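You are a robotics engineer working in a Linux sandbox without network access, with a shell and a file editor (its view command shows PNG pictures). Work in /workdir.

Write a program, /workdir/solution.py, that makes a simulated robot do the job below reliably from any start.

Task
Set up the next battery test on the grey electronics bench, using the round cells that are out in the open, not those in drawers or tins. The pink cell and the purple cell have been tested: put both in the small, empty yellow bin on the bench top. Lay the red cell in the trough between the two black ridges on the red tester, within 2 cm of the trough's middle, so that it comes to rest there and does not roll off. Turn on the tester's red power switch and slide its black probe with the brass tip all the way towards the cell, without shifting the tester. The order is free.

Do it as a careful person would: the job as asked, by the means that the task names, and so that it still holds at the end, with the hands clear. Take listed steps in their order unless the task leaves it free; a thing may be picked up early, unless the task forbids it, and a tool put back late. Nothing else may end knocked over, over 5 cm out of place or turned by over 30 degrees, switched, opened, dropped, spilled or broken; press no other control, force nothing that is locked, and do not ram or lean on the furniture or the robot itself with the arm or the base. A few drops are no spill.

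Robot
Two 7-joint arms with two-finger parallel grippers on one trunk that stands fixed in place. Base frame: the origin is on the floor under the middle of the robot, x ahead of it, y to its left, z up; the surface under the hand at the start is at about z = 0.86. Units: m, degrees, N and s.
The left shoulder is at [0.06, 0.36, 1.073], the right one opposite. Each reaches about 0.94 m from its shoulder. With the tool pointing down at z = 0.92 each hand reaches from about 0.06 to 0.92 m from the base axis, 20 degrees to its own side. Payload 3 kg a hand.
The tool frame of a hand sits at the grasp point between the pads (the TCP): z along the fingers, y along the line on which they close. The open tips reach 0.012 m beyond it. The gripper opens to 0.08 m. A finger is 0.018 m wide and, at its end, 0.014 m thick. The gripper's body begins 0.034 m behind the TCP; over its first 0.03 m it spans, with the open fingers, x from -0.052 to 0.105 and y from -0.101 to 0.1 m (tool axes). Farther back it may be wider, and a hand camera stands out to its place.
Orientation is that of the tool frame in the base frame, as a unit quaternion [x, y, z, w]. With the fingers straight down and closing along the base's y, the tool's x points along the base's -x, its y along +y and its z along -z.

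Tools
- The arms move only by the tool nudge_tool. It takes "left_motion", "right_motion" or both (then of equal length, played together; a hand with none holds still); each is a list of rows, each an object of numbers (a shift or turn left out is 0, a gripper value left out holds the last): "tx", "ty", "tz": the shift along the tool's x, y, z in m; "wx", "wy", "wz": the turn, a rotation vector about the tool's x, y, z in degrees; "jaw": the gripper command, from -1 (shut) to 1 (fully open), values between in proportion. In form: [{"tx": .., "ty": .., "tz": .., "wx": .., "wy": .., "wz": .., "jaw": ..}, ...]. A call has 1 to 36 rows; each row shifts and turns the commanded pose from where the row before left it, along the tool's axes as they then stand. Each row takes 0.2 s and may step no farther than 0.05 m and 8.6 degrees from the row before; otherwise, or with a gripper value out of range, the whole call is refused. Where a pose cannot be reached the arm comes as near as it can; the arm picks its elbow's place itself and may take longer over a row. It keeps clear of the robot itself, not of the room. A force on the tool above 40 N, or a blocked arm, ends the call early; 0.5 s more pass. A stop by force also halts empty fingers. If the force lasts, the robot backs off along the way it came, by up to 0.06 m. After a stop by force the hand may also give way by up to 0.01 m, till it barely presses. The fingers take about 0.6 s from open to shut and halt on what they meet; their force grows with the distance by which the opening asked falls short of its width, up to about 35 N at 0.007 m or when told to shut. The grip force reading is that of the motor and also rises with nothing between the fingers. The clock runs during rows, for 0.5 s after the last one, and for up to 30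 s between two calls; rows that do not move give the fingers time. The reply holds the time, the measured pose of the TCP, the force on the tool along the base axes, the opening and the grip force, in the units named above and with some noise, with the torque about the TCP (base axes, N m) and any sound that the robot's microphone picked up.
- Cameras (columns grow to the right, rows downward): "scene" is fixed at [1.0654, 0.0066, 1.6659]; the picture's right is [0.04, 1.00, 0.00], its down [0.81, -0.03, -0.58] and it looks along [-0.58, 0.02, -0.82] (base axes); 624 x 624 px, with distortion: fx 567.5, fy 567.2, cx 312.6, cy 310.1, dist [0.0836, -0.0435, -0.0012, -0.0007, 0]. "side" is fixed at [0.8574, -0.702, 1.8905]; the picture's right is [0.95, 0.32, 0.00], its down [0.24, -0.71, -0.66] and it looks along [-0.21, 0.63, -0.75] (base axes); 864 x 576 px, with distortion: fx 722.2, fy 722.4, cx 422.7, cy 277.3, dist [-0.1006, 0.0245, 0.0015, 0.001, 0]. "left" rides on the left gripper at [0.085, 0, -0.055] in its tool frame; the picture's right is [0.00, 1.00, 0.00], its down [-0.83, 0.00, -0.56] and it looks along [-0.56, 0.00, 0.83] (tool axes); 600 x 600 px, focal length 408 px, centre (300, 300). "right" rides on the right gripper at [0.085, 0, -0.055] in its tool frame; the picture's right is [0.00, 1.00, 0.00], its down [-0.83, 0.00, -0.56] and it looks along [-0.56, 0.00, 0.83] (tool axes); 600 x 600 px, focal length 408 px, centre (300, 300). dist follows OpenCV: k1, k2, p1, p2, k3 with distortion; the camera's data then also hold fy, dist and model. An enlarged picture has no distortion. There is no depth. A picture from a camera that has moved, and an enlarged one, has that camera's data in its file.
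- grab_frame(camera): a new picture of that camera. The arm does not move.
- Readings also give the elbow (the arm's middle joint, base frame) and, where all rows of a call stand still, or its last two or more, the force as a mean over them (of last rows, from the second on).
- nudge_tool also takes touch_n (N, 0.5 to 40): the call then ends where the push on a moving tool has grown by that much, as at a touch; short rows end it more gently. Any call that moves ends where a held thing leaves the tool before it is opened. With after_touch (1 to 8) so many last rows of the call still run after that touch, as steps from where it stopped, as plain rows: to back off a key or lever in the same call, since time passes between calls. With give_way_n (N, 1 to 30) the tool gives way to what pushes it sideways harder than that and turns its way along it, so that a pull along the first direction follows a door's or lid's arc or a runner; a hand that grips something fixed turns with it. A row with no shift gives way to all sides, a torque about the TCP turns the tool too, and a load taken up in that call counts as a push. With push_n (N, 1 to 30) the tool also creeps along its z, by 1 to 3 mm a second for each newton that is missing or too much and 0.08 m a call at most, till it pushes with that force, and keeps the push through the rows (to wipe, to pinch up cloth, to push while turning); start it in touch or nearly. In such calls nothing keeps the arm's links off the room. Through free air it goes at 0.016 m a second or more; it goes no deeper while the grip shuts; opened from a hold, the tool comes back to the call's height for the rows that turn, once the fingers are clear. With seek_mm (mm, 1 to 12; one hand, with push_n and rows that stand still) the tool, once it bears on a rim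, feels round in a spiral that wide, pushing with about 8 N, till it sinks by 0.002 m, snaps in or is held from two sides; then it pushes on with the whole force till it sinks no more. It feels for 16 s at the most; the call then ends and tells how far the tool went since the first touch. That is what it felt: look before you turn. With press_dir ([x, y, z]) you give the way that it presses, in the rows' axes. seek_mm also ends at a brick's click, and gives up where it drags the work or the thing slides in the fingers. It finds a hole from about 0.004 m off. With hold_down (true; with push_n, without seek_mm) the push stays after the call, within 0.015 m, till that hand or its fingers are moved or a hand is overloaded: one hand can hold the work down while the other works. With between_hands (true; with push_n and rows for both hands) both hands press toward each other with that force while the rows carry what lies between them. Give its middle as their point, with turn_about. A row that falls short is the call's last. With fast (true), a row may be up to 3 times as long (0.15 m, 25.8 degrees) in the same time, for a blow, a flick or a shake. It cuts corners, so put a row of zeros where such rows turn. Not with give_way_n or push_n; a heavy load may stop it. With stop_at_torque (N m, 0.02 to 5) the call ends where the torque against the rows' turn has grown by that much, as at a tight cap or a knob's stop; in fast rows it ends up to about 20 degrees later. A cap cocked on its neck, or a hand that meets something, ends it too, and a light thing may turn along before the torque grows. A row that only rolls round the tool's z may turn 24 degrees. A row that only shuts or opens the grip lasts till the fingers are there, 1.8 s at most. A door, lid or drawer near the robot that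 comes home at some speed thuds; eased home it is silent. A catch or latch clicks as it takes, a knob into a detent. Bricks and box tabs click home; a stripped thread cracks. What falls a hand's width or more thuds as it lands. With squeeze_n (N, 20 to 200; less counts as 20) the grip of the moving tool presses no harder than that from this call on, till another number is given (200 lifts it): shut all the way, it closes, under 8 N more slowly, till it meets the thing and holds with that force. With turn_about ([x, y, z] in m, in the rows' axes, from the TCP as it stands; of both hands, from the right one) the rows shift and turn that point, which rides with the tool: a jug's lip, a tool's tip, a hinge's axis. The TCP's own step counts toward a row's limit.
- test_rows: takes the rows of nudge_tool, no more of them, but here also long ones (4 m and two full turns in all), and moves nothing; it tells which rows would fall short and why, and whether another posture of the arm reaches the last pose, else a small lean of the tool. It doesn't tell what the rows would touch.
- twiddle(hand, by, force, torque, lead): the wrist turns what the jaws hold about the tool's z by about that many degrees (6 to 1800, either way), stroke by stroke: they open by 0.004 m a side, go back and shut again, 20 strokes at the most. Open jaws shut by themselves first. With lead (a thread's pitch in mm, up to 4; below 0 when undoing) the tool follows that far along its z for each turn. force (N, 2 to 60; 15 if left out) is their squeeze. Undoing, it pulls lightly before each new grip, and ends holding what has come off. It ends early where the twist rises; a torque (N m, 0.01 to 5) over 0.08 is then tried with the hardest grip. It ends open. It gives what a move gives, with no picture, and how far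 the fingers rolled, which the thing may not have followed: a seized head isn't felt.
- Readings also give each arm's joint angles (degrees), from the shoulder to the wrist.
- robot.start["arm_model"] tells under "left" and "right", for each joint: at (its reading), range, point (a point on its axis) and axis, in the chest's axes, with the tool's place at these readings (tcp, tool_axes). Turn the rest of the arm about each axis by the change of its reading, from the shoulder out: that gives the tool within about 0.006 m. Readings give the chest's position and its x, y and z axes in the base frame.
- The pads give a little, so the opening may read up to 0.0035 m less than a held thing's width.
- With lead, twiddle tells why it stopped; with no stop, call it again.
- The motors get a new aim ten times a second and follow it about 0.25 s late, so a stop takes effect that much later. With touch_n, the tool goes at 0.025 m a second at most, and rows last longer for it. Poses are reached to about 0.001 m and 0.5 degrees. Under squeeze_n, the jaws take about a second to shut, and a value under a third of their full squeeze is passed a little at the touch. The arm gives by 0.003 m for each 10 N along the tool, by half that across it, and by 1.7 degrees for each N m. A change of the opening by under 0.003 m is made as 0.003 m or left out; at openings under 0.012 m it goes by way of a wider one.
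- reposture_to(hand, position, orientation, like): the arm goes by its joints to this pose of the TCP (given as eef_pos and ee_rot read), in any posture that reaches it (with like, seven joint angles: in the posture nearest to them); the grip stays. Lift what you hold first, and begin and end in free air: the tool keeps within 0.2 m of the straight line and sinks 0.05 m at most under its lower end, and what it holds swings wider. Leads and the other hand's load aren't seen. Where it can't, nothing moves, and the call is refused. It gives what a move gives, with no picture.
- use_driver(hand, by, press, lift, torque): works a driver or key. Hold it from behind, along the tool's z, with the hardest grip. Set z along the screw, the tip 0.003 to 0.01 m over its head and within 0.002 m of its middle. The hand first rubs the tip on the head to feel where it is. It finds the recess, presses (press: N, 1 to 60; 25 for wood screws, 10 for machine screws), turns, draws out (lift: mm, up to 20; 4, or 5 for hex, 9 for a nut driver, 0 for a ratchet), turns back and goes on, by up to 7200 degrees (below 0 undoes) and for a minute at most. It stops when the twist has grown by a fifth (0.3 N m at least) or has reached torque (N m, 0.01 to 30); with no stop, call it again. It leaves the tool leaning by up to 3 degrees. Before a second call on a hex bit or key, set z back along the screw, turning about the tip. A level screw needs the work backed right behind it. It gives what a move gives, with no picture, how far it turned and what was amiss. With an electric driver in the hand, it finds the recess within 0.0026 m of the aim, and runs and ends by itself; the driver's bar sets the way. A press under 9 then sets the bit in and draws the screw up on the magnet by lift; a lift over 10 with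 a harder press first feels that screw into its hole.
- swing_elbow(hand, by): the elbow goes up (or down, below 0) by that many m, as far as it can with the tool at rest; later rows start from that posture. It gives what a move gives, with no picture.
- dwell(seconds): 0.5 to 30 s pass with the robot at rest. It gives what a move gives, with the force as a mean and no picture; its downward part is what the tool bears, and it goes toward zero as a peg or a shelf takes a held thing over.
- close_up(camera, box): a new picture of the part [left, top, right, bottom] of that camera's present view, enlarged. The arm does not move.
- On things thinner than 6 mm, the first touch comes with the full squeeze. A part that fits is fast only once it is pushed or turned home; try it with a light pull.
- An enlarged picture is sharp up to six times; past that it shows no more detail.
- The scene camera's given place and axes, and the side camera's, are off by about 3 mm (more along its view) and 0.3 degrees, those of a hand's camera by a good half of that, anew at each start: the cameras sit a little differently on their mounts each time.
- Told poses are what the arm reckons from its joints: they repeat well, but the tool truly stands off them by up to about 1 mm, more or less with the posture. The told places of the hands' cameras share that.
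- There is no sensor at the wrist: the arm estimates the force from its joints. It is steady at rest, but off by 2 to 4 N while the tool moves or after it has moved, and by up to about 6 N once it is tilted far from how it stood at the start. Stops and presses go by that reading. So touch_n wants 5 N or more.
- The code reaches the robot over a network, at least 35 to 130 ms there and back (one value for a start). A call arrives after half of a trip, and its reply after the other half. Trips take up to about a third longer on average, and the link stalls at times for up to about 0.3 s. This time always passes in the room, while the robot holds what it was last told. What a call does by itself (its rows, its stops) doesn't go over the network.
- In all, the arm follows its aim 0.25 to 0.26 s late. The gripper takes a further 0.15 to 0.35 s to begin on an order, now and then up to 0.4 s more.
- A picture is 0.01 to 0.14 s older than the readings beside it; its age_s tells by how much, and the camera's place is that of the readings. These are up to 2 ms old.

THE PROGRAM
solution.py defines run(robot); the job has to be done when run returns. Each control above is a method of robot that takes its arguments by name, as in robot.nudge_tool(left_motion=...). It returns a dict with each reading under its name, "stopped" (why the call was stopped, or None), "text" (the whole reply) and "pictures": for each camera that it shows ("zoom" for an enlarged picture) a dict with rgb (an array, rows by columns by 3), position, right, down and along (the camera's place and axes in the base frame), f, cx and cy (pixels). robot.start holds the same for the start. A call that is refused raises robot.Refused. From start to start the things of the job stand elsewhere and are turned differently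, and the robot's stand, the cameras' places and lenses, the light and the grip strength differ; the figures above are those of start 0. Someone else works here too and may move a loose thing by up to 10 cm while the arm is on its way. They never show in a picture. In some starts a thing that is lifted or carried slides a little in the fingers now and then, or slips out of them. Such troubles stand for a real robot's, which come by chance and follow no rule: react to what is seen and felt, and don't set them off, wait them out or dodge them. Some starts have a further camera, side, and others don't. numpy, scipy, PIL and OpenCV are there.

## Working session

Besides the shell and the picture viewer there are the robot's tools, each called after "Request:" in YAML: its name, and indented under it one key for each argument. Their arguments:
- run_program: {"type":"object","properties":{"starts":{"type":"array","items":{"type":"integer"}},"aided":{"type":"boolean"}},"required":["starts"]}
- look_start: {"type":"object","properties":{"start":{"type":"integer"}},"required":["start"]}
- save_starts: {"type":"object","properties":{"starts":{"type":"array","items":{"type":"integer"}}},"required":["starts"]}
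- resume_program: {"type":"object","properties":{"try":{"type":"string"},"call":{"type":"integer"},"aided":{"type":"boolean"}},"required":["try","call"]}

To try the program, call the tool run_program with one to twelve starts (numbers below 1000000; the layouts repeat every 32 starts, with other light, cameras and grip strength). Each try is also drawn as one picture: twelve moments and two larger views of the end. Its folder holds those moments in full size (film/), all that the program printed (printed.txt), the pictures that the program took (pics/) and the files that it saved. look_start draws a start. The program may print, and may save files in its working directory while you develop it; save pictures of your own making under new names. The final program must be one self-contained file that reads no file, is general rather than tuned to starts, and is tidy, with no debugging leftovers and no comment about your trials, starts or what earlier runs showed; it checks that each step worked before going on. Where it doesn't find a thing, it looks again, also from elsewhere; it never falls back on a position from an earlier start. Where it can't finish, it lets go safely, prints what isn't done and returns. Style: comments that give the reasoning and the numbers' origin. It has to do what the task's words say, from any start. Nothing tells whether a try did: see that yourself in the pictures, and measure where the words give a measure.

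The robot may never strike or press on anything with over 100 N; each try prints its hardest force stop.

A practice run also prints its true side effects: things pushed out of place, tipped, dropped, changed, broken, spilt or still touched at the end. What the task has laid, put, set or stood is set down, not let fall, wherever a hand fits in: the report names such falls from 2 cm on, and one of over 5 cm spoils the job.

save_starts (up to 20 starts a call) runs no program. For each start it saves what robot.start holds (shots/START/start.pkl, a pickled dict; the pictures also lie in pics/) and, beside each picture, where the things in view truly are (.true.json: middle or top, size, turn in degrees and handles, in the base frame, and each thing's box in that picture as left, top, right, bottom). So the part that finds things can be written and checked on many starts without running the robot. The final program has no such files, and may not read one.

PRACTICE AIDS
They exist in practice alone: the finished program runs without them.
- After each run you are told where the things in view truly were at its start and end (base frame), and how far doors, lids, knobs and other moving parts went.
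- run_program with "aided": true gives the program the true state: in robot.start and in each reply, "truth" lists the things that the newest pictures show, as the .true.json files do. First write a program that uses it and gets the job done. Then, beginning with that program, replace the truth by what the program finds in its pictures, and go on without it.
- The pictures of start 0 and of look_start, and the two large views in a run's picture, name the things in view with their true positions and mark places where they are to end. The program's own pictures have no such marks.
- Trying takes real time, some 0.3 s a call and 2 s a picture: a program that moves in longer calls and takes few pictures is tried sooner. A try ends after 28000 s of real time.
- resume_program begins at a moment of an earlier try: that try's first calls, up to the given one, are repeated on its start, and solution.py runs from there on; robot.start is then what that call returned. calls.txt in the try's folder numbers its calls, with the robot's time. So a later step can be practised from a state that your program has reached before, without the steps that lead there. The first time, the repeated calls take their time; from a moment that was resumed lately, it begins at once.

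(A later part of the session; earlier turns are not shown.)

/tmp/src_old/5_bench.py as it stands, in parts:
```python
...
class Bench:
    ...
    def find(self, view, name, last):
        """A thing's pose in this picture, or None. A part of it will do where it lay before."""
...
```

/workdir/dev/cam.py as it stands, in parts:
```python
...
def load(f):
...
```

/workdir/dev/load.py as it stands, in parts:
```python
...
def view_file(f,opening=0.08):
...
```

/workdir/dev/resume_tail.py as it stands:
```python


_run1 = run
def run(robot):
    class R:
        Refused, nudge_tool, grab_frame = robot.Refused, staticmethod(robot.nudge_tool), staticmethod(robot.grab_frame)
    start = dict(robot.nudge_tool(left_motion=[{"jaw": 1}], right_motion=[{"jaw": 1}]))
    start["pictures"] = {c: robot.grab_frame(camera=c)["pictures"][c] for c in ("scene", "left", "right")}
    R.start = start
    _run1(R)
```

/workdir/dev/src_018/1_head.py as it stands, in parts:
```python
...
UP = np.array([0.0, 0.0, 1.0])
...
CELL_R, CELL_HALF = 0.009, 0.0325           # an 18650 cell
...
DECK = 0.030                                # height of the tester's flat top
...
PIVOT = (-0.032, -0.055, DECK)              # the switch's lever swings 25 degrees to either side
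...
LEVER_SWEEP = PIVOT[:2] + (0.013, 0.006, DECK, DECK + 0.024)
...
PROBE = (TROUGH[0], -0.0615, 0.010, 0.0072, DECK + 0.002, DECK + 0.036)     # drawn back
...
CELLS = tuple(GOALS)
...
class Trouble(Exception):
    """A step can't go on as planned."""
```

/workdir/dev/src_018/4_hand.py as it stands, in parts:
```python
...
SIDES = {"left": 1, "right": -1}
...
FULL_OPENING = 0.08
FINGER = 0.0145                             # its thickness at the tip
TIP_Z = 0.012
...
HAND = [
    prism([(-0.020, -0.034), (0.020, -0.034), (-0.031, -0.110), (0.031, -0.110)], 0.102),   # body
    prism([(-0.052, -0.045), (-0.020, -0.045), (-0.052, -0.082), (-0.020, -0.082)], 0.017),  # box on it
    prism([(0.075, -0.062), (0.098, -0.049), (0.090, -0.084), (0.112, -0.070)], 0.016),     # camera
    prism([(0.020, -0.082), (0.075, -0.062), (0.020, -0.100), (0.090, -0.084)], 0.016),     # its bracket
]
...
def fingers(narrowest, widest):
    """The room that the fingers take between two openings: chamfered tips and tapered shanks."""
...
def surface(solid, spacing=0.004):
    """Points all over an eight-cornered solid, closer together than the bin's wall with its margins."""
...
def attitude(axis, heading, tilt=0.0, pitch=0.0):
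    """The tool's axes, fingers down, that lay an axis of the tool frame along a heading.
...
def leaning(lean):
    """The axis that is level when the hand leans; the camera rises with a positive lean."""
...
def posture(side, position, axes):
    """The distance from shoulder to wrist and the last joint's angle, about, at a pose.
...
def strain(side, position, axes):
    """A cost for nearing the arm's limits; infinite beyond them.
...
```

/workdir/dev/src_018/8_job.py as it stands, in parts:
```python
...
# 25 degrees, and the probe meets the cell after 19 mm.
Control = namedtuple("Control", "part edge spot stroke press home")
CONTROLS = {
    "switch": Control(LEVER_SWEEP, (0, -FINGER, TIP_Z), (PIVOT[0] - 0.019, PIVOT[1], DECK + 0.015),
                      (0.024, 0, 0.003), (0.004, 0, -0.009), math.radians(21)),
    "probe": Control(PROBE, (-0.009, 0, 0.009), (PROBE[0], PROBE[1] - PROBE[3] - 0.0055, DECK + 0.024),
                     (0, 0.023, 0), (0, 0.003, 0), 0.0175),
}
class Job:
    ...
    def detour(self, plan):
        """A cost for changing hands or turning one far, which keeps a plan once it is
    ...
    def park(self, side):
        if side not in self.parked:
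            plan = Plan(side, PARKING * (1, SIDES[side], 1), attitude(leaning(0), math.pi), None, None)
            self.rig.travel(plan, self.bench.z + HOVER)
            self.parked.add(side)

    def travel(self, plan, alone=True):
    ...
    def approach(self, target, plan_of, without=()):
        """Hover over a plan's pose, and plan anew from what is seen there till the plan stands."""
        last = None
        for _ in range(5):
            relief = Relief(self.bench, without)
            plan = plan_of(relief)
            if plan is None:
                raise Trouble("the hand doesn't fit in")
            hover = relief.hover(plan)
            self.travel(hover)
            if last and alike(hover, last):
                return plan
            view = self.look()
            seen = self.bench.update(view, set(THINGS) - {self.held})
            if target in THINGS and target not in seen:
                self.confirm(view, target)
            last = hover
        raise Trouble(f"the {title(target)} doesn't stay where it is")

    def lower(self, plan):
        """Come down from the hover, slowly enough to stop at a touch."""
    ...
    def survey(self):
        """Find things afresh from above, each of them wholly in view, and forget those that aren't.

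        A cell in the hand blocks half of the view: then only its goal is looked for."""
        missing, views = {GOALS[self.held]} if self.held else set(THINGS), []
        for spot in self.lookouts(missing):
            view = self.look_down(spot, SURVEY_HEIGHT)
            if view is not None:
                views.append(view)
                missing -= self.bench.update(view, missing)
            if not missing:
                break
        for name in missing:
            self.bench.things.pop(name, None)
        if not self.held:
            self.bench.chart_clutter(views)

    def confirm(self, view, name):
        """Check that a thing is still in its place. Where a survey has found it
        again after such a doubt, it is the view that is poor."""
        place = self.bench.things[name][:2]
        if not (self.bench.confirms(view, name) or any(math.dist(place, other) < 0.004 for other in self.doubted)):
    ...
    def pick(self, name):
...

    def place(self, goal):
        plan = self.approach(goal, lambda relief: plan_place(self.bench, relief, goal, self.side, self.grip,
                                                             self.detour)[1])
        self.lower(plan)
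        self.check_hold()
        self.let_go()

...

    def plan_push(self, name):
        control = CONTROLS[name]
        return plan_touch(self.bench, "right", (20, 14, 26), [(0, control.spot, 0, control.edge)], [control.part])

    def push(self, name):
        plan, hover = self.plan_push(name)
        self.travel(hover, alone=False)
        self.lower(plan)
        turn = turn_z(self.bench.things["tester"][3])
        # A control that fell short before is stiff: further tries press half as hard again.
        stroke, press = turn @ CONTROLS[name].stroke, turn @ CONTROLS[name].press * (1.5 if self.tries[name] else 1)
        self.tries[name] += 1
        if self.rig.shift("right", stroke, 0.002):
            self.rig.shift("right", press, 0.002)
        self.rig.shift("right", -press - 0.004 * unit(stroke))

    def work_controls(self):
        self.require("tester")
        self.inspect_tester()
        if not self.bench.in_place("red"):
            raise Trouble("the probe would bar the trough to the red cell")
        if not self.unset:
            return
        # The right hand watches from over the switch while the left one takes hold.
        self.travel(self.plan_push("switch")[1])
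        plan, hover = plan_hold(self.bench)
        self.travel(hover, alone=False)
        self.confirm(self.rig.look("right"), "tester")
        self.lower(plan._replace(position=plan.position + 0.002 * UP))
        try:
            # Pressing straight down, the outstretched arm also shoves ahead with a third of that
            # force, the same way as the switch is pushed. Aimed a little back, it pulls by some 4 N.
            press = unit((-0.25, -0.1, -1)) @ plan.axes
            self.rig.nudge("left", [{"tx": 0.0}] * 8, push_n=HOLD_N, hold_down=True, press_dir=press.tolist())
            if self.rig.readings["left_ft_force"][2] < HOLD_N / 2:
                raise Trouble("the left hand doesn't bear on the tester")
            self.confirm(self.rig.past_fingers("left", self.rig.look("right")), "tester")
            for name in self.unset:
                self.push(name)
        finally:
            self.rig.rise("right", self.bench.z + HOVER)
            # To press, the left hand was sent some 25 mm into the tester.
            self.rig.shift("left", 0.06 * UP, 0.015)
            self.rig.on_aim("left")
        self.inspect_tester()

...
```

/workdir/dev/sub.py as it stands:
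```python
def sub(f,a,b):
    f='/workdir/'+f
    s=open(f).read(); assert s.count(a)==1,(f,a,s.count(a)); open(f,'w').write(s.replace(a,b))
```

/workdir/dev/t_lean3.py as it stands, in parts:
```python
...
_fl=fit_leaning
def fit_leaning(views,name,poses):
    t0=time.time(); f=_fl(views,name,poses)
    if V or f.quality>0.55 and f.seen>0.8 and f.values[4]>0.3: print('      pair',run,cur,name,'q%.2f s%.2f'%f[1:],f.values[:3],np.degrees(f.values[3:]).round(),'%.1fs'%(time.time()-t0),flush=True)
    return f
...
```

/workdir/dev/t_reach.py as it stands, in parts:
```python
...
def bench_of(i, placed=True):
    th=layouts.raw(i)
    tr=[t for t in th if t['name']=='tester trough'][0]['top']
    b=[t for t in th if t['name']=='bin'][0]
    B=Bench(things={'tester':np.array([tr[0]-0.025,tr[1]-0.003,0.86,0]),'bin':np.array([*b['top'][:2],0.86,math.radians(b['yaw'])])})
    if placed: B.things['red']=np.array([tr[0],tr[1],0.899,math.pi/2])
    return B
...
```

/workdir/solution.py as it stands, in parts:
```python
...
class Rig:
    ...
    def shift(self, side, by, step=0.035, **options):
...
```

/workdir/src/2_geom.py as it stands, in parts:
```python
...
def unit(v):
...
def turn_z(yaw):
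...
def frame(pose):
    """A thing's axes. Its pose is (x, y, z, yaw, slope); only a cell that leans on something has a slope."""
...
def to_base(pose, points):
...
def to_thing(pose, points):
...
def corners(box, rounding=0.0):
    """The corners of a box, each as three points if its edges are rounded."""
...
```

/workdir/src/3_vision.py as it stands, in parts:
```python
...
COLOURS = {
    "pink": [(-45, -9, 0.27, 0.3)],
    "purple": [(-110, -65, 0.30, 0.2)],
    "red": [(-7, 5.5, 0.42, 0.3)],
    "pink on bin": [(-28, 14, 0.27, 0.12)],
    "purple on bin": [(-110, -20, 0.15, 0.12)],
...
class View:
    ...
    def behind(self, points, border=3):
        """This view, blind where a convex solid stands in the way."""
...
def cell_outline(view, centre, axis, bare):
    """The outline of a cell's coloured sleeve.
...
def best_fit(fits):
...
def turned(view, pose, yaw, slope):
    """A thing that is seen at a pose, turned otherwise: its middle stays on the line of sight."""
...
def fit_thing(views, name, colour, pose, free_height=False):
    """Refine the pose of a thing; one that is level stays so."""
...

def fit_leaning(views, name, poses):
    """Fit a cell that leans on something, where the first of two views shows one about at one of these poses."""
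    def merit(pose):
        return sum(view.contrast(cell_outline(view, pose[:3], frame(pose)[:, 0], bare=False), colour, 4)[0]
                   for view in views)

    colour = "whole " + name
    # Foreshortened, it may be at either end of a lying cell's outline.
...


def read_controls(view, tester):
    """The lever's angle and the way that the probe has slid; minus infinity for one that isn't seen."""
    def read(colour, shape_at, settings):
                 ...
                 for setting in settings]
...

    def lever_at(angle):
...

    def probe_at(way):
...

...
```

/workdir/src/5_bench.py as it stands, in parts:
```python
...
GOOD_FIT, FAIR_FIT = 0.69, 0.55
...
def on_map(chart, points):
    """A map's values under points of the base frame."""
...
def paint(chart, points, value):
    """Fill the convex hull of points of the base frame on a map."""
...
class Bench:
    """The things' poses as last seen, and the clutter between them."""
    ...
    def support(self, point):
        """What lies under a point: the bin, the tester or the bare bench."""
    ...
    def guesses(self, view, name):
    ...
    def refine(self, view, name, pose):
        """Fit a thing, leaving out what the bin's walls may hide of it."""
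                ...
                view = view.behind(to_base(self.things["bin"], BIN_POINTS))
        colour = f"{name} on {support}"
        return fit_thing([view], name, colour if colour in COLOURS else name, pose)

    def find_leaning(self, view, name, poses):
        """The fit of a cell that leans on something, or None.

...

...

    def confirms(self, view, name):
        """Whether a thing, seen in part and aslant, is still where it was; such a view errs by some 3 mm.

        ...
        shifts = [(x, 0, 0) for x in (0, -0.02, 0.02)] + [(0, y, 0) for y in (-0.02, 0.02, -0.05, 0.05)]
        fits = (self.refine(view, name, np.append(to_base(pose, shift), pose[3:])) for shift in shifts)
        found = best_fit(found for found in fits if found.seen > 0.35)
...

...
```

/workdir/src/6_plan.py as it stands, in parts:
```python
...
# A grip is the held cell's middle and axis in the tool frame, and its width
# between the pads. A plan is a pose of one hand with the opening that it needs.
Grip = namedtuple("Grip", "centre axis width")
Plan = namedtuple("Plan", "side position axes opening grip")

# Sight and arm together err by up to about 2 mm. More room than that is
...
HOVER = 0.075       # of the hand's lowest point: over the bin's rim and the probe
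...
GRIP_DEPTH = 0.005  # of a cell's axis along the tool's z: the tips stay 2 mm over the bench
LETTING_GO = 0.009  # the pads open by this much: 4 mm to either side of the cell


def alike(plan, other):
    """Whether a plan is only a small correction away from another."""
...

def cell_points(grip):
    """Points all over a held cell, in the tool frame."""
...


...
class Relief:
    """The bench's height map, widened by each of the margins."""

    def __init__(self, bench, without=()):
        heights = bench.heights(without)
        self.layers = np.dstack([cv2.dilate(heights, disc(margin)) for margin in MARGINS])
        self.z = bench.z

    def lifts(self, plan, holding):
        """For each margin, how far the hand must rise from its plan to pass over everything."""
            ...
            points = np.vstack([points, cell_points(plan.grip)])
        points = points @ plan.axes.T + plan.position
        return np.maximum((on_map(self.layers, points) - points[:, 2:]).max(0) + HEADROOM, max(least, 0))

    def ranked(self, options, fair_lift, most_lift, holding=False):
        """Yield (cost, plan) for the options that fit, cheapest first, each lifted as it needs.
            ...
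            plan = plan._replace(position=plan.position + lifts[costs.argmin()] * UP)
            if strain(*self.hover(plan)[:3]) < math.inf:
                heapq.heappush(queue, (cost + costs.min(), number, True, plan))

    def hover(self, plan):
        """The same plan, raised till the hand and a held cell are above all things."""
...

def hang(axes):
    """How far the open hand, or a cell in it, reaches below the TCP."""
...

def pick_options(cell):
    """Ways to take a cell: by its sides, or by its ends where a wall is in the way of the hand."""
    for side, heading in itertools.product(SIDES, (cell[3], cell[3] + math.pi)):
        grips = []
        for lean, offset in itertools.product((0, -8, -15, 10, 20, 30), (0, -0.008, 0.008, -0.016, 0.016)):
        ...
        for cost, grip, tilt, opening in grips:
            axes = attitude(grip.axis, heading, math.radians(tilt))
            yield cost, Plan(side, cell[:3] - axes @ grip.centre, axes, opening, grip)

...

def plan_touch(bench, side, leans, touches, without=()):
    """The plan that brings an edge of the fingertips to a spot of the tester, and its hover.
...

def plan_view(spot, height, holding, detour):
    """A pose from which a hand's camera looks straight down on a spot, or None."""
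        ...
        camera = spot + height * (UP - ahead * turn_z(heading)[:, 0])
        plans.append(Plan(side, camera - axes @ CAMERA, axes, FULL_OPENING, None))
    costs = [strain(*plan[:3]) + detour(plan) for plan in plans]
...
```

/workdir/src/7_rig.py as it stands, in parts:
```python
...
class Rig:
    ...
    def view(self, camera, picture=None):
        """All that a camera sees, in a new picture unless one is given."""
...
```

```bash
cd /workdir && python3 - <<'E'
exec(open('/workdir/dev/sub.py').read())
s=open('src/3_vision.py').read()
a=s.index('def fit_leaning('); b=s.index('def read_controls')
s=s[:a]+'''def fit_leaning(view, others, name, pose):
    """Fit a cell that leans on something, seen about where one would lie at this pose; or None.

    To one view it may look just like a lying cell, and a lying one that is partly hidden
    may look as if it leans. It takes another view, from over 15 degrees away, to tell."""
    def contrast(view, pose):
        return view.contrast(cell_outline(view, pose[:3], frame(pose)[:, 0], bare=False), "whole " + name, 4)

    others = [other for other in others if unit(other.origin - pose[:3]) @ unit(view.origin - pose[:3]) < 0.966]
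    other = max(others, key=lambda other: contrast(other, pose)[1], default=None)
    if other is None:
        return None
    # Foreshortened, it may be at either end of a lying cell's outline.
    grid = [turned(view, np.append(to_base(pose, (x, 0, 0)), pose[3:]), *np.radians((yaw, slope)))
            for x in (-0.012, 0, 0.012) for yaw in range(0, 360, 20) for slope in (30, 50, 70)]
    starts = heapq.nlargest(2, grid, key=lambda start: contrast(view, start)[0] + contrast(other, start)[0])
    found = best_fit(fit_thing([view, other], name, "whole " + name, start) for start in starts)
    # With one end on another cell it has 15 degrees, and can be taken as if it lay.
    return found if math.sin(found.values[4]) > 0.3 else None


'''+s[b:]
open('src/3_vision.py','w').write(s)
s=open('src/5_bench.py').read()
a=s.index('    def find_leaning('); b=s.index('    def confirms')
s=s[:a]+'''    def find(self, view, name, share):
        """A thing's pose in a view, or None.

        A pose is exact only if nearly all of the outline is in view. Seen at under 30
        degrees, a small raised part such as a red lever could pass for a cell far behind it."""
        def best(fits, share):
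            return best_fit(found for found in fits if found and found.quality > GOOD_FIT and found.seen > share)

        last = self.things.get(name)
        poses = [pose for pose in self.guesses(view, name) + [last]
                 if pose is not None and not pose[4] and unit(view.origin - pose[:3])[2] > 0.5]
        found = best((self.refine(view, name, pose) for pose in poses), share)
        # A cell that isn't found lying where it was may lean on something.
        if name in CELLS and not (found and last is not None and math.dist(found.values[:3], last[:3]) < 0.005):
            found = best((fit_leaning(view, self.views, name, pose) for pose in poses
                          if pose is not last and self.support(pose[:3]) == "bench"), 0.7) or found
        return found and found.values

    def update(self, view, names, share=0.9):
        """Look for these things, the larger ones first; returns those that were found."""
        seen = set()
        for name in (name for name in THINGS if name in names):
            pose = self.find(view, name, share)
            if pose is not None:
                self.things[name] = pose
                seen.add(name)
        self.views = [view] + self.views[:5]
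        return seen

'''+s[b:]
open('src/5_bench.py','w').write(s)
s=open('dev/t_lean3.py').read()
s=s.replace('def fit_leaning(views,name,poses)','def fit_leaning(view,others,name,pose)').replace('_fl(views,name,poses)','_fl(view,others,name,pose)').replace('if V or f.quality>0.55 and f.seen>0.8 and f.values[4]>0.3','if f and (V or f.quality>0.55 and f.seen>0.7)')
open('dev/t_lean3.py','w').write(s)
E
python3 dev/t_lean3.py v 018_start23 | cut -c1-130
R=$(ls runs | grep -E '^(012|017|018)' | grep -v 018_start23); A=$(echo "$R" | sed -n '1~2p'); B=$(echo "$R" | sed -n '2~2p'); export OMP_NUM_THREADS=1; (timeout 500 python3 dev/t_lean3.py q $A > /tmp/fa.txt &  timeout 500 python3 dev/t_lean3.py q $B > /tmp/fb.txt; wait); cat /tmp/fa.txt /tmp/fb.txt
```

```text
004_left.png [0.7898 0.0062 1.0994] False
      pair 018_start23 007_left.png pink q0.00 s0.00 [0.6686 0.1348 0.8922] [269.  57.] 0.3s
007_left.png [0.6484 0.0876 1.2593] False
      pair 018_start23 009_left.png pink q0.00 s0.25 [0.6692 0.1326 0.8933] [106.  66.] 0.2s
009_left.png [0.6447 0.108  1.2593] False
      pair 018_start23 011_left.png pink q0.00 s0.00 [0.6688 0.1346 0.8922] [269.  57.] 0.3s
011_left.png [0.6287 0.007  1.2595] False
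      pair 018_start23 015_left.png pink q0.00 s0.25 [0.6692 0.1326 0.8931] [113.  64.] 0.2s
015_left.png [0.6315 0.1089 1.2595] False
      pair 018_start23 018_left.png pink q0.83 s0.80 [0.6694 0.136  0.892 ] [270.  56.] 0.2s
018_left.png [0.6486 0.3378 1.26  ] (array([0.6694, 0.136 , 0.892 ]), array([270.,  56.]))
020_left.png [ 0.6458 -0.1523  1.2594] False
      pair 018_start23 023_left.png pink q0.84 s1.00 [0.6695 0.1347 0.892 ] [269.  56.] 0.2s
023_left.png [0.8253 0.1985 1.2601] (array([0.6695, 0.1347, 0.892 ]), array([269.,  56.]))
      pair 018_start23 026_left.png pink q0.64 s1.00 [0.668  0.1341 0.8916] [272.  54.] 0.3s
026_left.png [0.6287 0.097  1.0439] False
      pair 018_start23 029_left.png pink q0.83 s1.00 [0.6693 0.1343 0.8921] [269.  56.] 0.3s
029_left.png [0.6463 0.1007 1.2606] (array([0.6693, 0.1343, 0.8921]), array([269.,  56.]))
      pair 018_start23 031_left.png pink q0.81 s1.00 [0.6693 0.1344 0.8921] [269.  56.] 0.3s
031_left.png [0.6199 0.12   1.261 ] (array([0.6693, 0.1344, 0.8921]), array([269.,  56.]))
      pair 018_start23 033_left.png pink q0.82 s1.00 [0.6693 0.1344 0.8921] [269.  57.] 0.3s
033_left.png [0.6244 0.0168 1.2607] (array([0.6693, 0.1344, 0.8921]), array([269.,  57.]))
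      pair 018_start23 037_left.png pink q0.83 s1.00 [0.6693 0.1344 0.892 ] [269.  56.] 0.3s
037_left.png [0.6279 0.1183 1.2607] (array([0.6693, 0.1344, 0.892 ]), array([269.,  56.]))
      pair 018_start23 039_left.png pink q0.83 s0.79 [0.6691 0.1356 0.892 ] [270.  56.] 0.3s
039_left.png [0.6498 0.341  1.2601] (array([0.6691, 0.1356, 0.892 ]), array([270.,  56.]))
042_left.png [ 0.6468 -0.1489  1.2599] False
      pair 018_start23 045_left.png pink q0.85 s1.00 [0.6691 0.1345 0.892 ] [269.  56.] 0.3s
045_left.png [0.8262 0.1992 1.2591] (array([0.6691, 0.1345, 0.892 ]), array([269.,  56.]))
048_left.png [0.4752 0.1989 1.0065] False
      pair 018_start23 055_left.png pink q0.00 s0.62 [0.6571 0.1354 0.8906] [241.  50.] 0.4s
055_left.png [0.5727 0.0326 1.0067] False
      pair 018_start23 065_left.png pink q0.73 s0.61 [0.668  0.1368 0.8924] [273.  58.] 0.3s
065_left.png [0.665  0.0403 1.259 ] False
      pair 018_start23 067_left.png pink q0.72 s0.61 [0.6679 0.1369 0.8924] [272.  58.] 0.3s
067_left.png [0.6365 0.0955 1.2585] False
      pair 018_start23 069_left.png pink q0.67 s0.61 [0.6677 0.1367 0.8924] [272.  58.] 0.3s
069_left.png [ 0.6339 -0.0025  1.2592] False
      pair 018_start23 073_left.png pink q0.72 s0.61 [0.6679 0.1368 0.8924] [273.  58.] 0.2s
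073_left.png [0.6372 0.0998 1.2587] False
      pair 018_start23 075_left.png pink q0.87 s0.73 [0.669  0.1364 0.892 ] [269.  56.] 0.3s
075_left.png [0.6569 0.296  1.2589] (array([0.669 , 0.1364, 0.892 ]), array([269.,  56.]))
078_left.png [ 0.6443 -0.176   1.2582] False
      pair 018_start23 080_left.png pink q0.84 s0.71 [0.6699 0.1353 0.8921] [269.  57.] 0.2s
080_left.png [0.8264 0.1642 1.2593] (array([0.6699, 0.1353, 0.8921]), array([269.,  57.]))
      pair 018_start23 083_left.png pink q0.60 s0.34 [0.6693 0.1337 0.8921] [270.  56.] 0.4s
083_left.png [0.555  0.2068 0.9904] False
      pair 012_start77777 030_right.png red q0.75 s1.00 [0.58   0.0507 0.8791] [276.  19.] 0.3s
```

```bash
cd /workdir && cat > /tmp/t.py <<'E'
exec(open('/workdir/dev/load.py').read())
_fit=fit_thing
def fit_thing(views,name,colour,pose,**k):
    f=_fit(views,name,colour,pose,**k)
    if name=='red': print('   ',len(views),[v.origin for v in views],'q%.2f s%.2f'%f[1:],f.values[:3],np.degrees(f.values[3:]).round())
    return f
B=Bench(); ims=[]
for f in sorted(glob.glob('/workdir/runs/012_start77777/pics/*.png')):
    if f.endswith(('scene.png','side.png')) or '/000_' in f: continue
    if int(os.path.basename(f)[:3])>30: break
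    print(os.path.basename(f)); B.update(view_file(f),THINGS); ims.append(cv2.imread(f))
cv2.imwrite('/tmp/a.png',np.hstack(ims[-3:]))
E
python3 /tmp/t.py; grep -n "picture" runs/012_start77777/printed.txt | head -12
```

```text
004_left.png
006_left.png
    1 [array([0.6413, 0.0187, 1.2595])] q0.89 s1.00 [0.5791 0.0525 0.869 ] [90.  0.]
    2 [array([0.6413, 0.0187, 1.2595]), array([ 0.783 , -0.0362,  1.0999])] q0.00 s0.00 [0.5818 0.0503 0.8863] [84. 36.]
    2 [array([0.6413, 0.0187, 1.2595]), array([ 0.783 , -0.0362,  1.0999])] q0.00 s0.00 [0.5809 0.0524 0.881 ] [274.  23.]
009_left.png
    1 [array([0.6469, 0.1493, 0.9923])] q0.00 s0.00 [0.5791 0.0525 0.869 ] [90.  0.]
017_left.png
    1 [array([0.6451, 0.0447, 0.9987])] q0.84 s0.33 [0.578  0.0518 0.869 ] [90.  0.]
    1 [array([0.6451, 0.0447, 0.9987])] q0.86 s0.33 [0.578  0.0518 0.869 ] [90.  0.]
    2 [array([0.6451, 0.0447, 0.9987]), array([0.6413, 0.0187, 1.2595])] q0.85 s0.33 [0.5783 0.0517 0.8693] [90. -1.]
    2 [array([0.6451, 0.0447, 0.9987]), array([0.6413, 0.0187, 1.2595])] q0.86 s0.32 [0.5786 0.0523 0.8693] [269.   1.]
027_right.png
    1 [array([ 0.7261, -0.2171,  1.2605])] q0.43 s1.00 [ 0.6098 -0.0557  0.873 ] [75.  0.]
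    1 [array([ 0.7261, -0.2171,  1.2605])] q0.88 s0.06 [0.5732 0.0588 0.869 ] [90.  0.]
030_right.png
    1 [array([ 0.7723, -0.0196,  1.2606])] q0.90 s1.00 [0.5743 0.0501 0.869 ] [90.  0.]
    1 [array([ 0.7723, -0.0196,  1.2606])] q0.20 s1.00 [ 0.6111 -0.0603  0.873 ] [75.  0.]
    1 [array([ 0.7723, -0.0196,  1.2606])] q0.90 s1.00 [0.5743 0.0502 0.869 ] [90.  0.]
    2 [array([ 0.7723, -0.0196,  1.2606]), array([0.6413, 0.0187, 1.2595])] q0.74 s1.00 [0.5794 0.0503 0.8768] [85. 14.]
    2 [array([ 0.7723, -0.0196,  1.2606]), array([0.6413, 0.0187, 1.2595])] q0.75 s1.00 [0.58   0.0507 0.8791] [276.  19.]
8:  #3 picture left look/look_down/get_bearings/attempt real 16s
10:  #5 picture left look/look_down/survey/attempt real 20s
17:  #7 picture left look/approach/pick/move_cell real 31s
26:  #13 picture left look/approach/place/move_cell real 51s
37:  #21 picture right look/look_down/survey/attempt real 77s
41:  #23 picture right look/look_down/survey/attempt real 83s
46:  #25 picture right look/approach/pick/move_cell real 91s
55:  #31 picture right look/approach/place/move_cell real 108s
65:  #38 picture right look/look_down/survey/attempt real 129s
72:  #40 picture right look/approach/pick/move_cell real 136s
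80:  #46 picture right look/approach/place/move_cell real 156s
91:  #54 picture right look/look_down/survey/attempt real 175s
```

View /tmp/a.png

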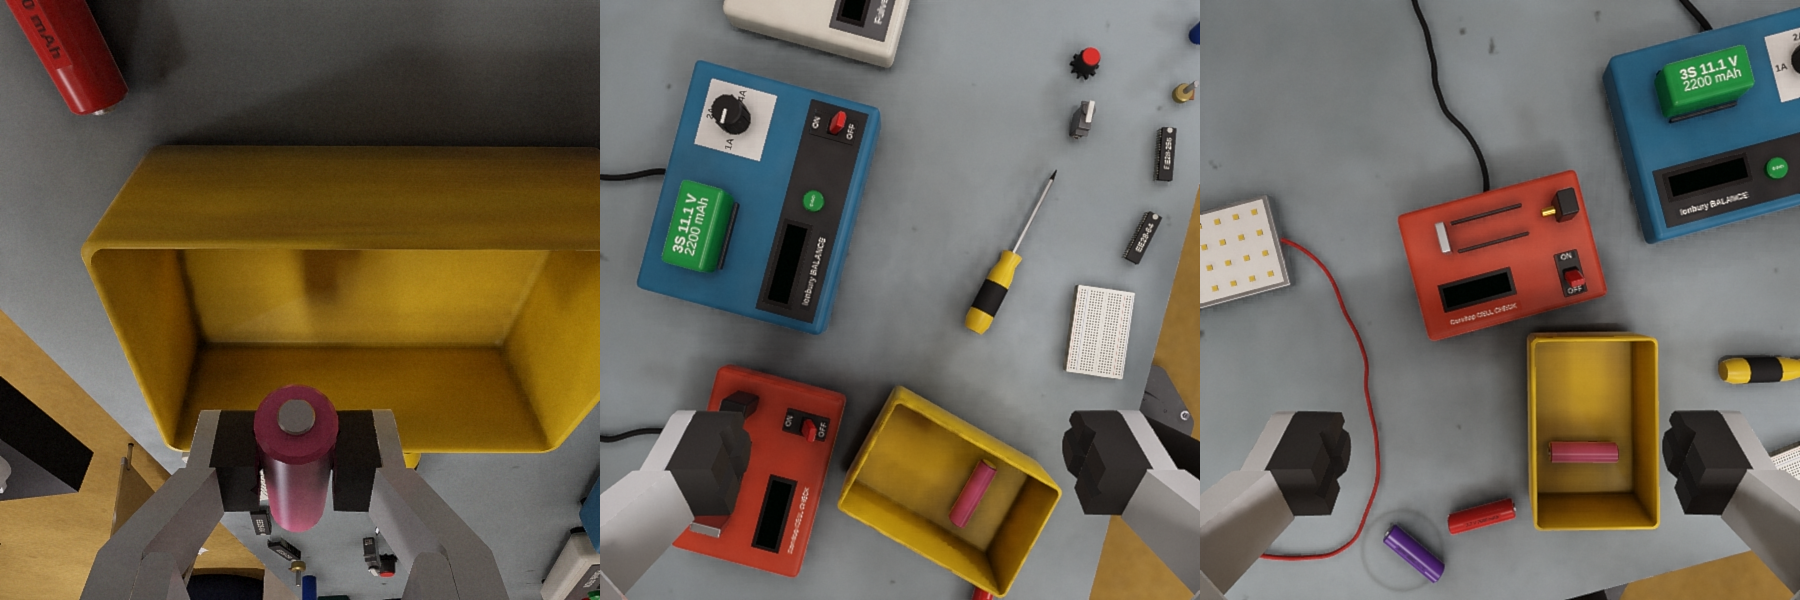

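```bash
cd /workdir && python3 - <<'E'
exec(open('/workdir/dev/sub.py').read())
s=open('src/5_bench.py').read()
a=s.index('        def best(fits, share):'); b=s.index('    def update(')
s=s[:a]+'''        last = self.things.get(name)
        poses = [pose for pose in self.guesses(view, name) + [last]
                 if pose is not None and not pose[4] and unit(view.origin - pose[:3])[2] > 0.5]
        fits = (self.refine(view, name, pose) for pose in poses)
        best = best_fit(found for found in fits if found.quality > GOOD_FIT and found.seen > share)
        # A cell that isn't found lying where it was may lean on something. That fit
        # has to suit two views, which takes up to 0.07 off its quality.
        if name in CELLS and not (best and last is not None and math.dist(best.values[:3], last[:3]) < 0.005):
            least = max(GOOD_FIT, best.quality - 0.07 if best else 0)
            fits = (fit_leaning(view, self.views, name, pose) for pose in poses
                    if pose is not last and self.support(pose[:3]) == "bench")
            best = best_fit(found for found in fits if found and found.quality > least and found.seen > 0.7) or best
        return best and best.values

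'''+s[b:]
open('src/5_bench.py','w').write(s)
sub('src/5_bench.py','''        colour = f"{name} on {support}"
        return fit_thing([view], name, colour if colour in COLOURS else name, pose)''','''        colour = f"{name} on {support}" if f"{name} on {support}" in COLOURS else name
        return fit_thing([view], name, "whole " + name if pose[4] else colour, pose)''')
sub('src/5_bench.py','np.append(to_base(pose, shift), pose[3:]))','pose + np.append(turn_z(pose[3]) @ shift, (0, 0)))')
sub('src/3_vision.py','math.sin(found.values[4]) > 0.3 else','math.sin(found.values[4]) > 0.35 else')

# planning
sub('src/6_plan.py','''    for side, heading in itertools.product(SIDES, (cell[3], cell[3] + math.pi)):
        grips = []''','''    for side, (heading, pitch) in itertools.product(SIDES, ((cell[3], -cell[4]), (cell[3] + math.pi, cell[4]))):
        grips = []''')
sub('src/6_plan.py','axes = attitude(grip.axis, heading, math.radians(tilt))\n            yield cost, Plan(side, cell','axes = attitude(grip.axis, heading, math.radians(tilt), pitch)\n            yield cost, Plan(side, cell')
sub('src/6_plan.py','''# between the pads. A plan is a pose of one hand with the opening that it needs.
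Grip = namedtuple("Grip", "centre axis width")
Plan = namedtuple("Plan", "side position axes opening grip")
''','''# between the pads. A plan is a pose of one hand with the opening that it needs,
# and the grip that it has there or the stroke that it makes from there.
Grip = namedtuple("Grip", "centre axis width")
Plan = namedtuple("Plan", "side position axes opening grip stroke", defaults=(None, None))
''')
sub('src/6_plan.py','''    """The bench's height map, widened by each of the margins."""

    def __init__(self, bench, without=()):
        heights = bench.heights(without)
''','''    """The bench's height map, widened by each of the margins; all room beside other plans is taken."""

    def __init__(self, bench, without=(), beside=()):
        heights = bench.heights(without)
        for plan, part in itertools.product(beside, HAND):
            paint(heights, swept(plan, part), math.inf)
''')
sub('src/6_plan.py','''        points = points @ plan.axes.T + plan.position
        return np.max''','''        points = swept(plan, points)
        return np.max''')
sub('src/6_plan.py','''def cell_points(grip):''','''def swept(plan, points):
    """Points of the tool frame in the base frame, at a plan's pose and all along its stroke."""
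    points = points @ plan.axes.T + plan.position
    if plan.stroke is None:
        return points
    return np.vstack([points + share * plan.stroke for share in (0, 0.25, 0.5, 0.75, 1)])


def cell_points(grip):''')
s=open('src/6_plan.py').read()
a=s.index('def plan_touch('); b=s.index('def plan_view')
s=s[:a]+'''def lowest_corner(axes, opening):
    return min(np.vstack(fingers(opening, opening)), key=lambda corner: corner @ axes[2])


def plan_roll(bench, relief, name, detour):
    """A way to roll a hemmed-in cell aside under the flat of the shut fingertips, or None.

    The cell starts under the leading finger, and goes half as far as the hand."""
    cell, options = bench.things[name], []
    if cell[4] or bench.support(cell[:3]) != "bench":
        return None
    for way in (-1, 1):
        # Ahead it needs room to be taken, and to stay well away from the bench's edge.
        ahead = surface(corners((0, way * (CELL_R + ROLL), CELL_HALF, ROLL, 0, 0)), 0.002)
        if on_map(bench.heights(without=[name]), to_base(cell, ahead)).max() > bench.z + CELL_R:
            continue
        for side, turn, lean in itertools.product(SIDES, (-1, 1), (0, -8, 10, 20, 30)):
            # The trailing finger is raised by 6 degrees, clear of a cell behind.
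            axes = attitude(leaning(math.radians(lean)), cell[3] + (turn < 0) * math.pi, -turn * way * 0.1)
            across = -turn * way * ROLL / 2
            start = lowest_corner(axes, 0) * (1, 0, 1) + (0, across, 0)
            stroke = ROLL * way * frame(cell)[:, 1] + 2 * across * axes[:, 1]
            plan = Plan(side, cell[:3] + CELL_R * UP - axes @ start, axes, 0, stroke=stroke)
            options.append(((lean / 25) ** 2 + detour(plan), plan))
    return next(relief.ranked(options, 0.003, 0.001), (math.inf, None))[1]


def plan_touch(bench, relief, side, attitudes, touches, stroke=None):
    """The plan that brings an edge of the fingertips to a spot of the tester.

    Each of the attitudes is (cost, swing, lean, tilt) in degrees: the hands lean away from
    each other with their cameras outward, and swing or tilt toward the robot as the reach asks.
    Each of the touches is (cost, spot, opening, edge in the tool frame or None for the lowest)."""
    tester, options = bench.things["tester"], []
    for price, swing, lean, tilt in attitudes:
        axes = attitude(leaning(math.radians(-lean)), tester[3] + SIDES[side] * math.radians(90 + swing),
                        -SIDES[side] * math.radians(tilt))
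        for cost, spot, opening, edge in touches:
            position = to_base(tester, spot) - axes @ (lowest_corner(axes, opening) if edge is None else edge)
            options.append((price + cost, Plan(side, position, axes, opening, stroke=stroke)))
    plan = next(relief.ranked(options, 0.003, 0.002), (math.inf, None))[1]
    if plan is None:
        raise Trouble(f"the {side} hand doesn't fit in at the tester")
    return plan


def plan_push(bench, control):
    """The right hand's way to work a control, with half of its press as the way that the hand may go."""
    attitudes = [(((lean - 20) / 10) ** 2 + (tilt / 25) ** 2, 0, lean, tilt)
                 for lean in (20, 14, 26) for tilt in range(-24, 37, 4)]
    touches = [(cost, control.spot, opening, edge) for cost, opening, edge in control.edges]
    stroke = frame(bench.things["tester"]) @ (control.stroke + np.divide(control.press, 2))
    return plan_touch(bench, Relief(bench, [control.part]), "right", attitudes, touches, stroke)


def plan_hold(bench, pushes):
    """The left hand's way to press on the bare deck, beside the right hand's pushes.

    The nearer the tester's middle it presses, the less leverage a stiff switch has to turn
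    the tester. There the hand needs to be open, with its upper finger beyond the cell. On a
    far tester it reaches only the strip in front of the display, leaning well toward its shoulder."""
    attitudes = [(((lean - 28) / 10) ** 2 + (tilt / 25) ** 2, 0, lean, tilt)
                 for lean in (28, 22, 32) for tilt in range(0, 37, 4)]
    attitudes += [(3 + (lean / 40) ** 2, swing, lean, tilt)
                  for swing in (45, 60, 75, 90) for lean in (32, 40, 45, 50) for tilt in (4, 12)]
    spots = [(0, -0.008, 0.025), (2, -0.008, 0.04), (3, -0.046, 0.02), (4, -0.046, 0.03), (7, -0.046, 0.045),
             (8, -0.008, 0.069)]
    touches = [(cost + opening / 0.05, (x, y, DECK), opening, None)
               for cost, x, y in spots for opening in (0, 0.03, 0.04, 0.05, 0.06, FULL_OPENING)]
    return plan_touch(bench, Relief(bench, beside=pushes), "left", attitudes, touches)


'''+s[b:]
s=s.replace('''to either side of the cell

''','''to either side of the cell
ROLL = 0.022        # of a cell along the shut fingertips, which are 29 mm across

''',1)
s=s.replace('axes, FULL_OPENING, None))','axes, FULL_OPENING))')
# move hover out of Relief
a=s.index('    def hover(self, plan):'); b=s.index('def hang(axes)')
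s=s[:a].rstrip()+'\n\n\n'+s[b:]
s=s.replace('strain(*self.hover(plan)[:3])','strain(*hover(plan, self.z)[:3])')
s=s.replace('''def pick_options(cell):''','''def hover(plan, bench_z):
    """The same plan, raised till the hand and a held cell are above all things."""
    rise = bench_z + HOVER - plan.position[2] + hang(plan.axes)
    return plan._replace(position=plan.position + max(rise, 0.025) * UP)


def pick_options(cell):''')
open('src/6_plan.py','w').write(s)
sub('src/8_job.py','''Control = namedtuple("Control", "part edge spot stroke press home")''','''Control = namedtuple("Control", "part edges spot stroke press home")''')
sub('src/8_job.py','''Control(LEVER_SWEEP, (0, -FINGER, TIP_Z), (PIVOT[0] - 0.019''','''Control(LEVER_SWEEP, [(0, 0, (0, -FINGER, TIP_Z)), (2, 0.08, (0, -0.04 - FINGER, TIP_Z)), (2, 0.026, (0, 0.013, TIP_Z))], (PIVOT[0] - 0.019''')
sub('src/8_job.py','''Control(PROBE, (-0.009, 0, 0.009),''','''Control(PROBE, [(0, 0, (-0.009, 0, 0.009))],''')
sub('dev/t_reach.py',"0.86,0]),'bin'","0.86,0,0]),'bin'")
sub('dev/t_reach.py',"math.radians(b['yaw'])])","math.radians(b['yaw']),0])")
sub('dev/t_reach.py',"math.pi/2])","math.pi/2,0])")
E
cat > dev/t_ctl.py <<'E'
exec(open('/workdir/dev/t_reach.py').read().split("if __name__")[0])
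from scipy.spatial import cKDTree
def desc(B,p,without=(),beside=()):
    t=B.things['tester']; tips=np.vstack(fingers(p.opening,p.opening))@p.axes.T+p.position
    low=to_thing(t,tips[tips[:,2].argmin()])
    l=Relief(B,without,beside).lifts(p,False)
    return f"low {(low*1000).round().astype(int)} op {p.opening} z {p.axes[:,2].round(2)} r {posture(*p[:3])[0]:.3f} lifts {(l*1000).round().clip(0,99).astype(int)}"
if __name__=='__main__':
  done=set()
  for i in map(int,sys.argv[1:]):
    B=bench_of(i); 
    try:
        t0=time.time(); P={n:plan_push(B,c) for n,c in CONTROLS.items()}; H=plan_hold(B,list(P.values())); dt=time.time()-t0
    except Trouble as e: print(i,e); continue
    full=lambda pl: swept(pl,np.vstack([surface(p,0.006) for p in HAND+fingers(pl.opening,pl.opening)]))
    T=cKDTree(full(H)); gaps=[round(1000*T.query(full(q))[0].min()) for p in P.values() for q in (p,hover(p,B.z))]
    key=(tuple(B.things['tester'][:2].round(2)),desc(B,P['switch'],[LEVER_SWEEP]),desc(B,P['probe'],[PROBE]),desc(B,H,(),list(P.values())))
    if key in done: continue
    done.add(key)
    print(i,B.things['tester'][:2],'gaps',gaps,'%.1fs'%dt,'\n   sw',key[1],'\n   pr',key[2],'\n   ho',key[3])
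E
python3 dev/t_ctl.py $(seq 0 31)
```

```text
0 [ 0.81 -0.03] gaps [26, 44, 29, 43] 0.3s 
   sw low [-66 -61  43] op 0 z [-0.    0.34 -0.94] r 0.626 lifts [0 0 0] 
   pr low [ 12 -87  43] op 0 z [ 0.2   0.34 -0.92] r 0.669 lifts [0 0 0] 
   ho low [-8 25 31] op 0.03 z [ 0.41 -0.47 -0.78] r 0.655 lifts [0 0 0]
1 [ 0.86 -0.08] gaps [21, 42, 42, 50] 0.3s 
   sw low [-66 -61  43] op 0 z [-0.    0.34 -0.94] r 0.663 lifts [0 0 0] 
   pr low [ 14 -87  42] op 0 z [ 0.32  0.34 -0.88] r 0.685 lifts [0 0 0] 
   ho low [-46  20  31] op 0 z [ 0.36 -0.47 -0.81] r 0.686 lifts [0 0 0]
5 [ 0.81 -0.03] gaps [27, 46, 28, 43] 0.3s 
   sw low [-66 -61  43] op 0 z [-0.    0.34 -0.94] r 0.626 lifts [0 0 0] 
   pr low [ 12 -87  43] op 0 z [ 0.2   0.34 -0.92] r 0.669 lifts [0 0 0] 
   ho low [-8 25 31] op 0.03 z [ 0.36 -0.47 -0.81] r 0.664 lifts [11  0  0]
8 [0.81 0.07] gaps [26, 44, 29, 42] 0.3s 
   sw low [-66 -61  43] op 0 z [-0.    0.34 -0.94] r 0.661 lifts [0 0 0] 
   pr low [ 13 -87  43] op 0 z [ 0.26  0.34 -0.9 ] r 0.688 lifts [0 0 0] 
   ho low [-8 25 31] op 0.03 z [ 0.41 -0.47 -0.78] r 0.622 lifts [0 0 0]
9 [0.81 0.02] gaps [26, 44, 29, 42] 0.3s 
   sw low [-66 -61  43] op 0 z [-0.    0.34 -0.94] r 0.642 lifts [0 0 0] 
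   pr low [ 13 -87  43] op 0 z [ 0.26  0.34 -0.9 ] r 0.671 lifts [0 0 0] 
   ho low [-8 25 31] op 0.03 z [ 0.41 -0.47 -0.78] r 0.637 lifts [0 0 0]
12 [ 0.81 -0.03] gaps [26, 43, 29, 43] 0.3s 
   sw low [-51 -61  43] op 0 z [-0.07  0.34 -0.94] r 0.640 lifts [0 0 0] 
   pr low [ 12 -87  43] op 0 z [ 0.2   0.34 -0.92] r 0.669 lifts [0 0 0] 
   ho low [-8 25 31] op 0.03 z [ 0.41 -0.47 -0.78] r 0.655 lifts [0 0 0]
17 [ 0.81 -0.03] gaps [26, 41, 29, 43] 0.3s 
   sw low [-51 -61  44] op 0 z [-0.2   0.34 -0.92] r 0.669 lifts [0 0 0] 
   pr low [ 12 -87  43] op 0 z [ 0.2   0.34 -0.92] r 0.669 lifts [0 0 0] 
   ho low [-8 25 31] op 0.03 z [ 0.41 -0.47 -0.78] r 0.655 lifts [0 0 0]
18 [ 0.86 -0.03] gaps [26, 45, 29, 39] 0.3s 
   sw low [-80 -61  41] op 0 z [ 0.07  0.34 -0.94] r 0.661 lifts [0 0 0] 
   pr low [ 15 -87  42] op 0 z [ 0.38  0.34 -0.86] r 0.685 lifts [0 0 0] 
   ho low [-8 25 32] op 0.03 z [ 0.47 -0.47 -0.75] r 0.693 lifts [0 0 0]
20 [0.86 0.02] gaps [27, 47, 29, 40] 0.3s 
   sw low [-79 -61  39] op 0 z [ 0.13  0.34 -0.93] r 0.664 lifts [0 0 0] 
   pr low [ 15 -87  42] op 0 z [ 0.38  0.34 -0.86] r 0.699 lifts [0 0 0] 
   ho low [-8 25 31] op 0.03 z [ 0.41 -0.47 -0.78] r 0.685 lifts [0 0 0]
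23 [0.81 0.02] gaps [40, 50, 28, 43] 0.4s 
   sw low [-51 -61  43] op 0.08 z [-0.2   0.34 -0.92] r 0.647 lifts [0 0 0] 
   pr low [ 13 -87  43] op 0 z [ 0.26  0.34 -0.9 ] r 0.671 lifts [0 0 0] 
   ho low [-8 25 32] op 0.04 z [ 0.3  -0.47 -0.83] r 0.661 lifts [3 0 0]
24 [ 0.81 -0.03] gaps [26, 41, 29, 43] 0.3s 
   sw low [-51 -61  43] op 0 z [-0.2   0.34 -0.92] r 0.668 lifts [7 0 0] 
   pr low [ 12 -87  43] op 0 z [ 0.2   0.34 -0.92] r 0.669 lifts [0 0 0] 
   ho low [-8 25 31] op 0.03 z [ 0.41 -0.47 -0.78] r 0.655 lifts [0 0 0]
26 [ 0.91 -0.13] gaps [17, 22, 45, 42] 0.3s 
   sw low [-79 -61  39] op 0 z [ 0.13  0.34 -0.93] r 0.676 lifts [0 0 0] 
   pr low [ 15 -88  42] op 0 z [ 0.46  0.24 -0.86] r 0.706 lifts [0 0 0] 
   ho low [-46  45  32] op 0.08 z [ 0.64  0.05 -0.76] r 0.707 lifts [0 0 0]
27 [ 0.81 -0.13] gaps [26, 44, 30, 47] 0.3s 
   sw low [-66 -61  43] op 0 z [-0.    0.34 -0.94] r 0.605 lifts [0 0 0] 
   pr low [ 12 -87  44] op 0 z [ 0.13  0.34 -0.93] r 0.664 lifts [0 0 0] 
   ho low [-8 25 32] op 0.03 z [ 0.47 -0.47 -0.75] r 0.692 lifts [0 0 0]
31 [ 0.81 -0.08] gaps [26, 44, 29, 45] 0.3s 
   sw low [-66 -61  43] op 0 z [-0.    0.34 -0.94] r 0.614 lifts [0 0 0] 
   pr low [ 12 -87  44] op 0 z [ 0.13  0.34 -0.93] r 0.671 lifts [0 0 0] 
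   ho low [-8 25 31] op 0.03 z [ 0.41 -0.47 -0.78] r 0.676 lifts [0 0 0]<string>:775: RuntimeWarning: invalid value encountered in multiply
```

```bash
cd /workdir && python3 - <<'E'
exec(open('/workdir/dev/sub.py').read())
sub('src/6_plan.py','paint(heights, swept(plan, part), math.inf)','paint(heights, swept(plan, part), bench.z + 1)')
sub('src/6_plan.py','''(((lean - 20) / 10) ** 2 + (tilt / 25) ** 2, 0, lean, tilt)
                 for lean in (20, 14, 26) for tilt in range(-24, 37, 4)]''','''(((lean - 20) / 10) ** 2 + (tilt / (25 if tilt > 0 else 10)) ** 2, 0, lean, tilt)
                 for lean in (20, 14, 26) for tilt in range(-24, 37, 4)]''')
sub('src/8_job.py','attitude(leaning(0), math.pi), None, None)','attitude(leaning(0), math.pi), None)')
sub('src/8_job.py','''                raise Trouble("the hand doesn't fit in")
            hover = relief.hover(plan)
            self.travel(hover)
            if last and alike(hover, last):
                return plan''','''                raise NoRoom("the hand doesn't fit in")
            above = hover(plan, self.bench.z)
            self.travel(above)
            if last and alike(above, last):
                return plan''')
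sub('src/8_job.py','            last = hover\n','            last = above\n')
sub('src/1_head.py','''    """A step can't go on as planned."""
''','''    """A step can't go on as planned."""


class NoRoom(Trouble):
    """No pose of the hand keeps clear of the things around."""
''')
sub('src/8_job.py','''    def place(self, goal):''','''    def roll(self, name):
        plan = self.approach(name, lambda relief: plan_roll(self.bench, relief, name, self.detour), without=CELLS)
        self.lower(plan)
        # The arm's give turns 2 mm into some 7 N on the cell.
        self.rig.shift(plan.side, -0.002 * UP)
        self.rig.shift(plan.side, plan.stroke, 0.003)

    def place(self, goal):''')
sub('src/8_job.py','''        if not self.held:
            self.pick(name)
''','''        if not self.held:
            try:
                self.pick(name)
            except NoRoom:
                self.roll(name)
                return
''')
s=open('src/8_job.py').read()
a=s.index('    def plan_push(self, name):'); b=s.index('        turn = turn_z(self.bench')
s=s[:a]+'''    def push(self, name, plan):
        self.travel(hover(plan, self.bench.z), alone=False)
        self.lower(plan)
'''+s[b:]
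s=s.replace('''        # The right hand watches from over the switch while the left one takes hold.
        self.travel(self.plan_push("switch")[1])
        plan, hover = plan_hold(self.bench)
        self.travel(hover, alone=False)
''','''        pushes = {name: plan_push(self.bench, control) for name, control in CONTROLS.items()}
        plan = plan_hold(self.bench, pushes.values())
        # The right hand watches from over the switch while the left one takes hold.
        self.travel(hover(pushes["switch"], self.bench.z))
        self.travel(hover(plan, self.bench.z), alone=False)
''').replace('self.push(name)\n','self.push(name, pushes[name])\n')
open('src/8_job.py','w').write(s)
E
python3 dev/t_ctl.py 12 17 23 24 26; ./build.sh debug; cat dev/resume_tail.py >> solution.py; sed -n 60,85p runs/018_start26/calls.txt | cut -c1-150; grep -n "printed\|roll" dev/debug_tail.py
```

```text
12 [ 0.81 -0.03] gaps [26, 43, 29, 43] 0.3s 
   sw low [-51 -61  43] op 0 z [-0.07  0.34 -0.94] r 0.640 lifts [0 0 0] 
   pr low [ 12 -87  43] op 0 z [ 0.2   0.34 -0.92] r 0.669 lifts [0 0 0] 
   ho low [-8 25 31] op 0.03 z [ 0.41 -0.47 -0.78] r 0.655 lifts [0 0 0]
17 [ 0.81 -0.03] gaps [26, 43, 29, 43] 0.3s 
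   sw low [-51 -61  43] op 0 z [-0.07  0.34 -0.94] r 0.640 lifts [12  0  0] 
   pr low [ 12 -87  43] op 0 z [ 0.2   0.34 -0.92] r 0.669 lifts [0 0 0] 
   ho low [-8 25 31] op 0.03 z [ 0.41 -0.47 -0.78] r 0.655 lifts [0 0 0]
23 [0.81 0.02] gaps [40, 50, 28, 43] 0.5s 
   sw low [-51 -61  43] op 0.08 z [-0.2   0.34 -0.92] r 0.647 lifts [0 0 0] 
   pr low [ 13 -87  43] op 0 z [ 0.26  0.34 -0.9 ] r 0.671 lifts [0 0 0] 
   ho low [-8 25 32] op 0.04 z [ 0.3  -0.47 -0.83] r 0.661 lifts [3 0 0]
24 [ 0.81 -0.03] gaps [19, 32, 29, 43] 0.3s 
   sw low [-51 -61  45] op 0 z [-0.14  0.24 -0.96] r 0.662 lifts [11  0  0] 
   pr low [ 12 -87  43] op 0 z [ 0.2   0.34 -0.92] r 0.669 lifts [0 0 0] 
   ho low [-8 25 31] op 0.03 z [ 0.41 -0.47 -0.78] r 0.655 lifts [0 0 0]
26 [ 0.91 -0.13] gaps [17, 22, 45, 42] 0.3s 
   sw low [-79 -61  39] op 0 z [ 0.13  0.34 -0.93] r 0.676 lifts [0 0 0] 
   pr low [ 15 -88  42] op 0 z [ 0.46  0.24 -0.86] r 0.706 lifts [0 0 0] 
   ho low [-46  45  32] op 0.08 z [ 0.64  0.05 -0.76] r 0.707 lifts [0 0 0]
1533 solution.py
60 122.1 s grab_frame
61 126.6 s nudge_tool
62 129.3 s nudge_tool
63 129.4 s grab_frame
64 132.9 s nudge_tool
65 133.9 s nudge_tool
66 134.0 s grab_frame
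67 138.5 s nudge_tool
68 141.2 s nudge_tool
69 141.3 s grab_frame
70 144.8 s nudge_tool
71 144.9 s grab_frame
72 149.4 s nudge_tool
73 152.1 s nudge_tool
74 152.2 s grab_frame
75 155.9 s nudge_tool
76 156.0 s grab_frame
77 160.5 s nudge_tool
78 163.3 s nudge_tool
79 163.4 s grab_frame
80 169.4 s nudge_tool
81 170.4 s nudge_tool
```

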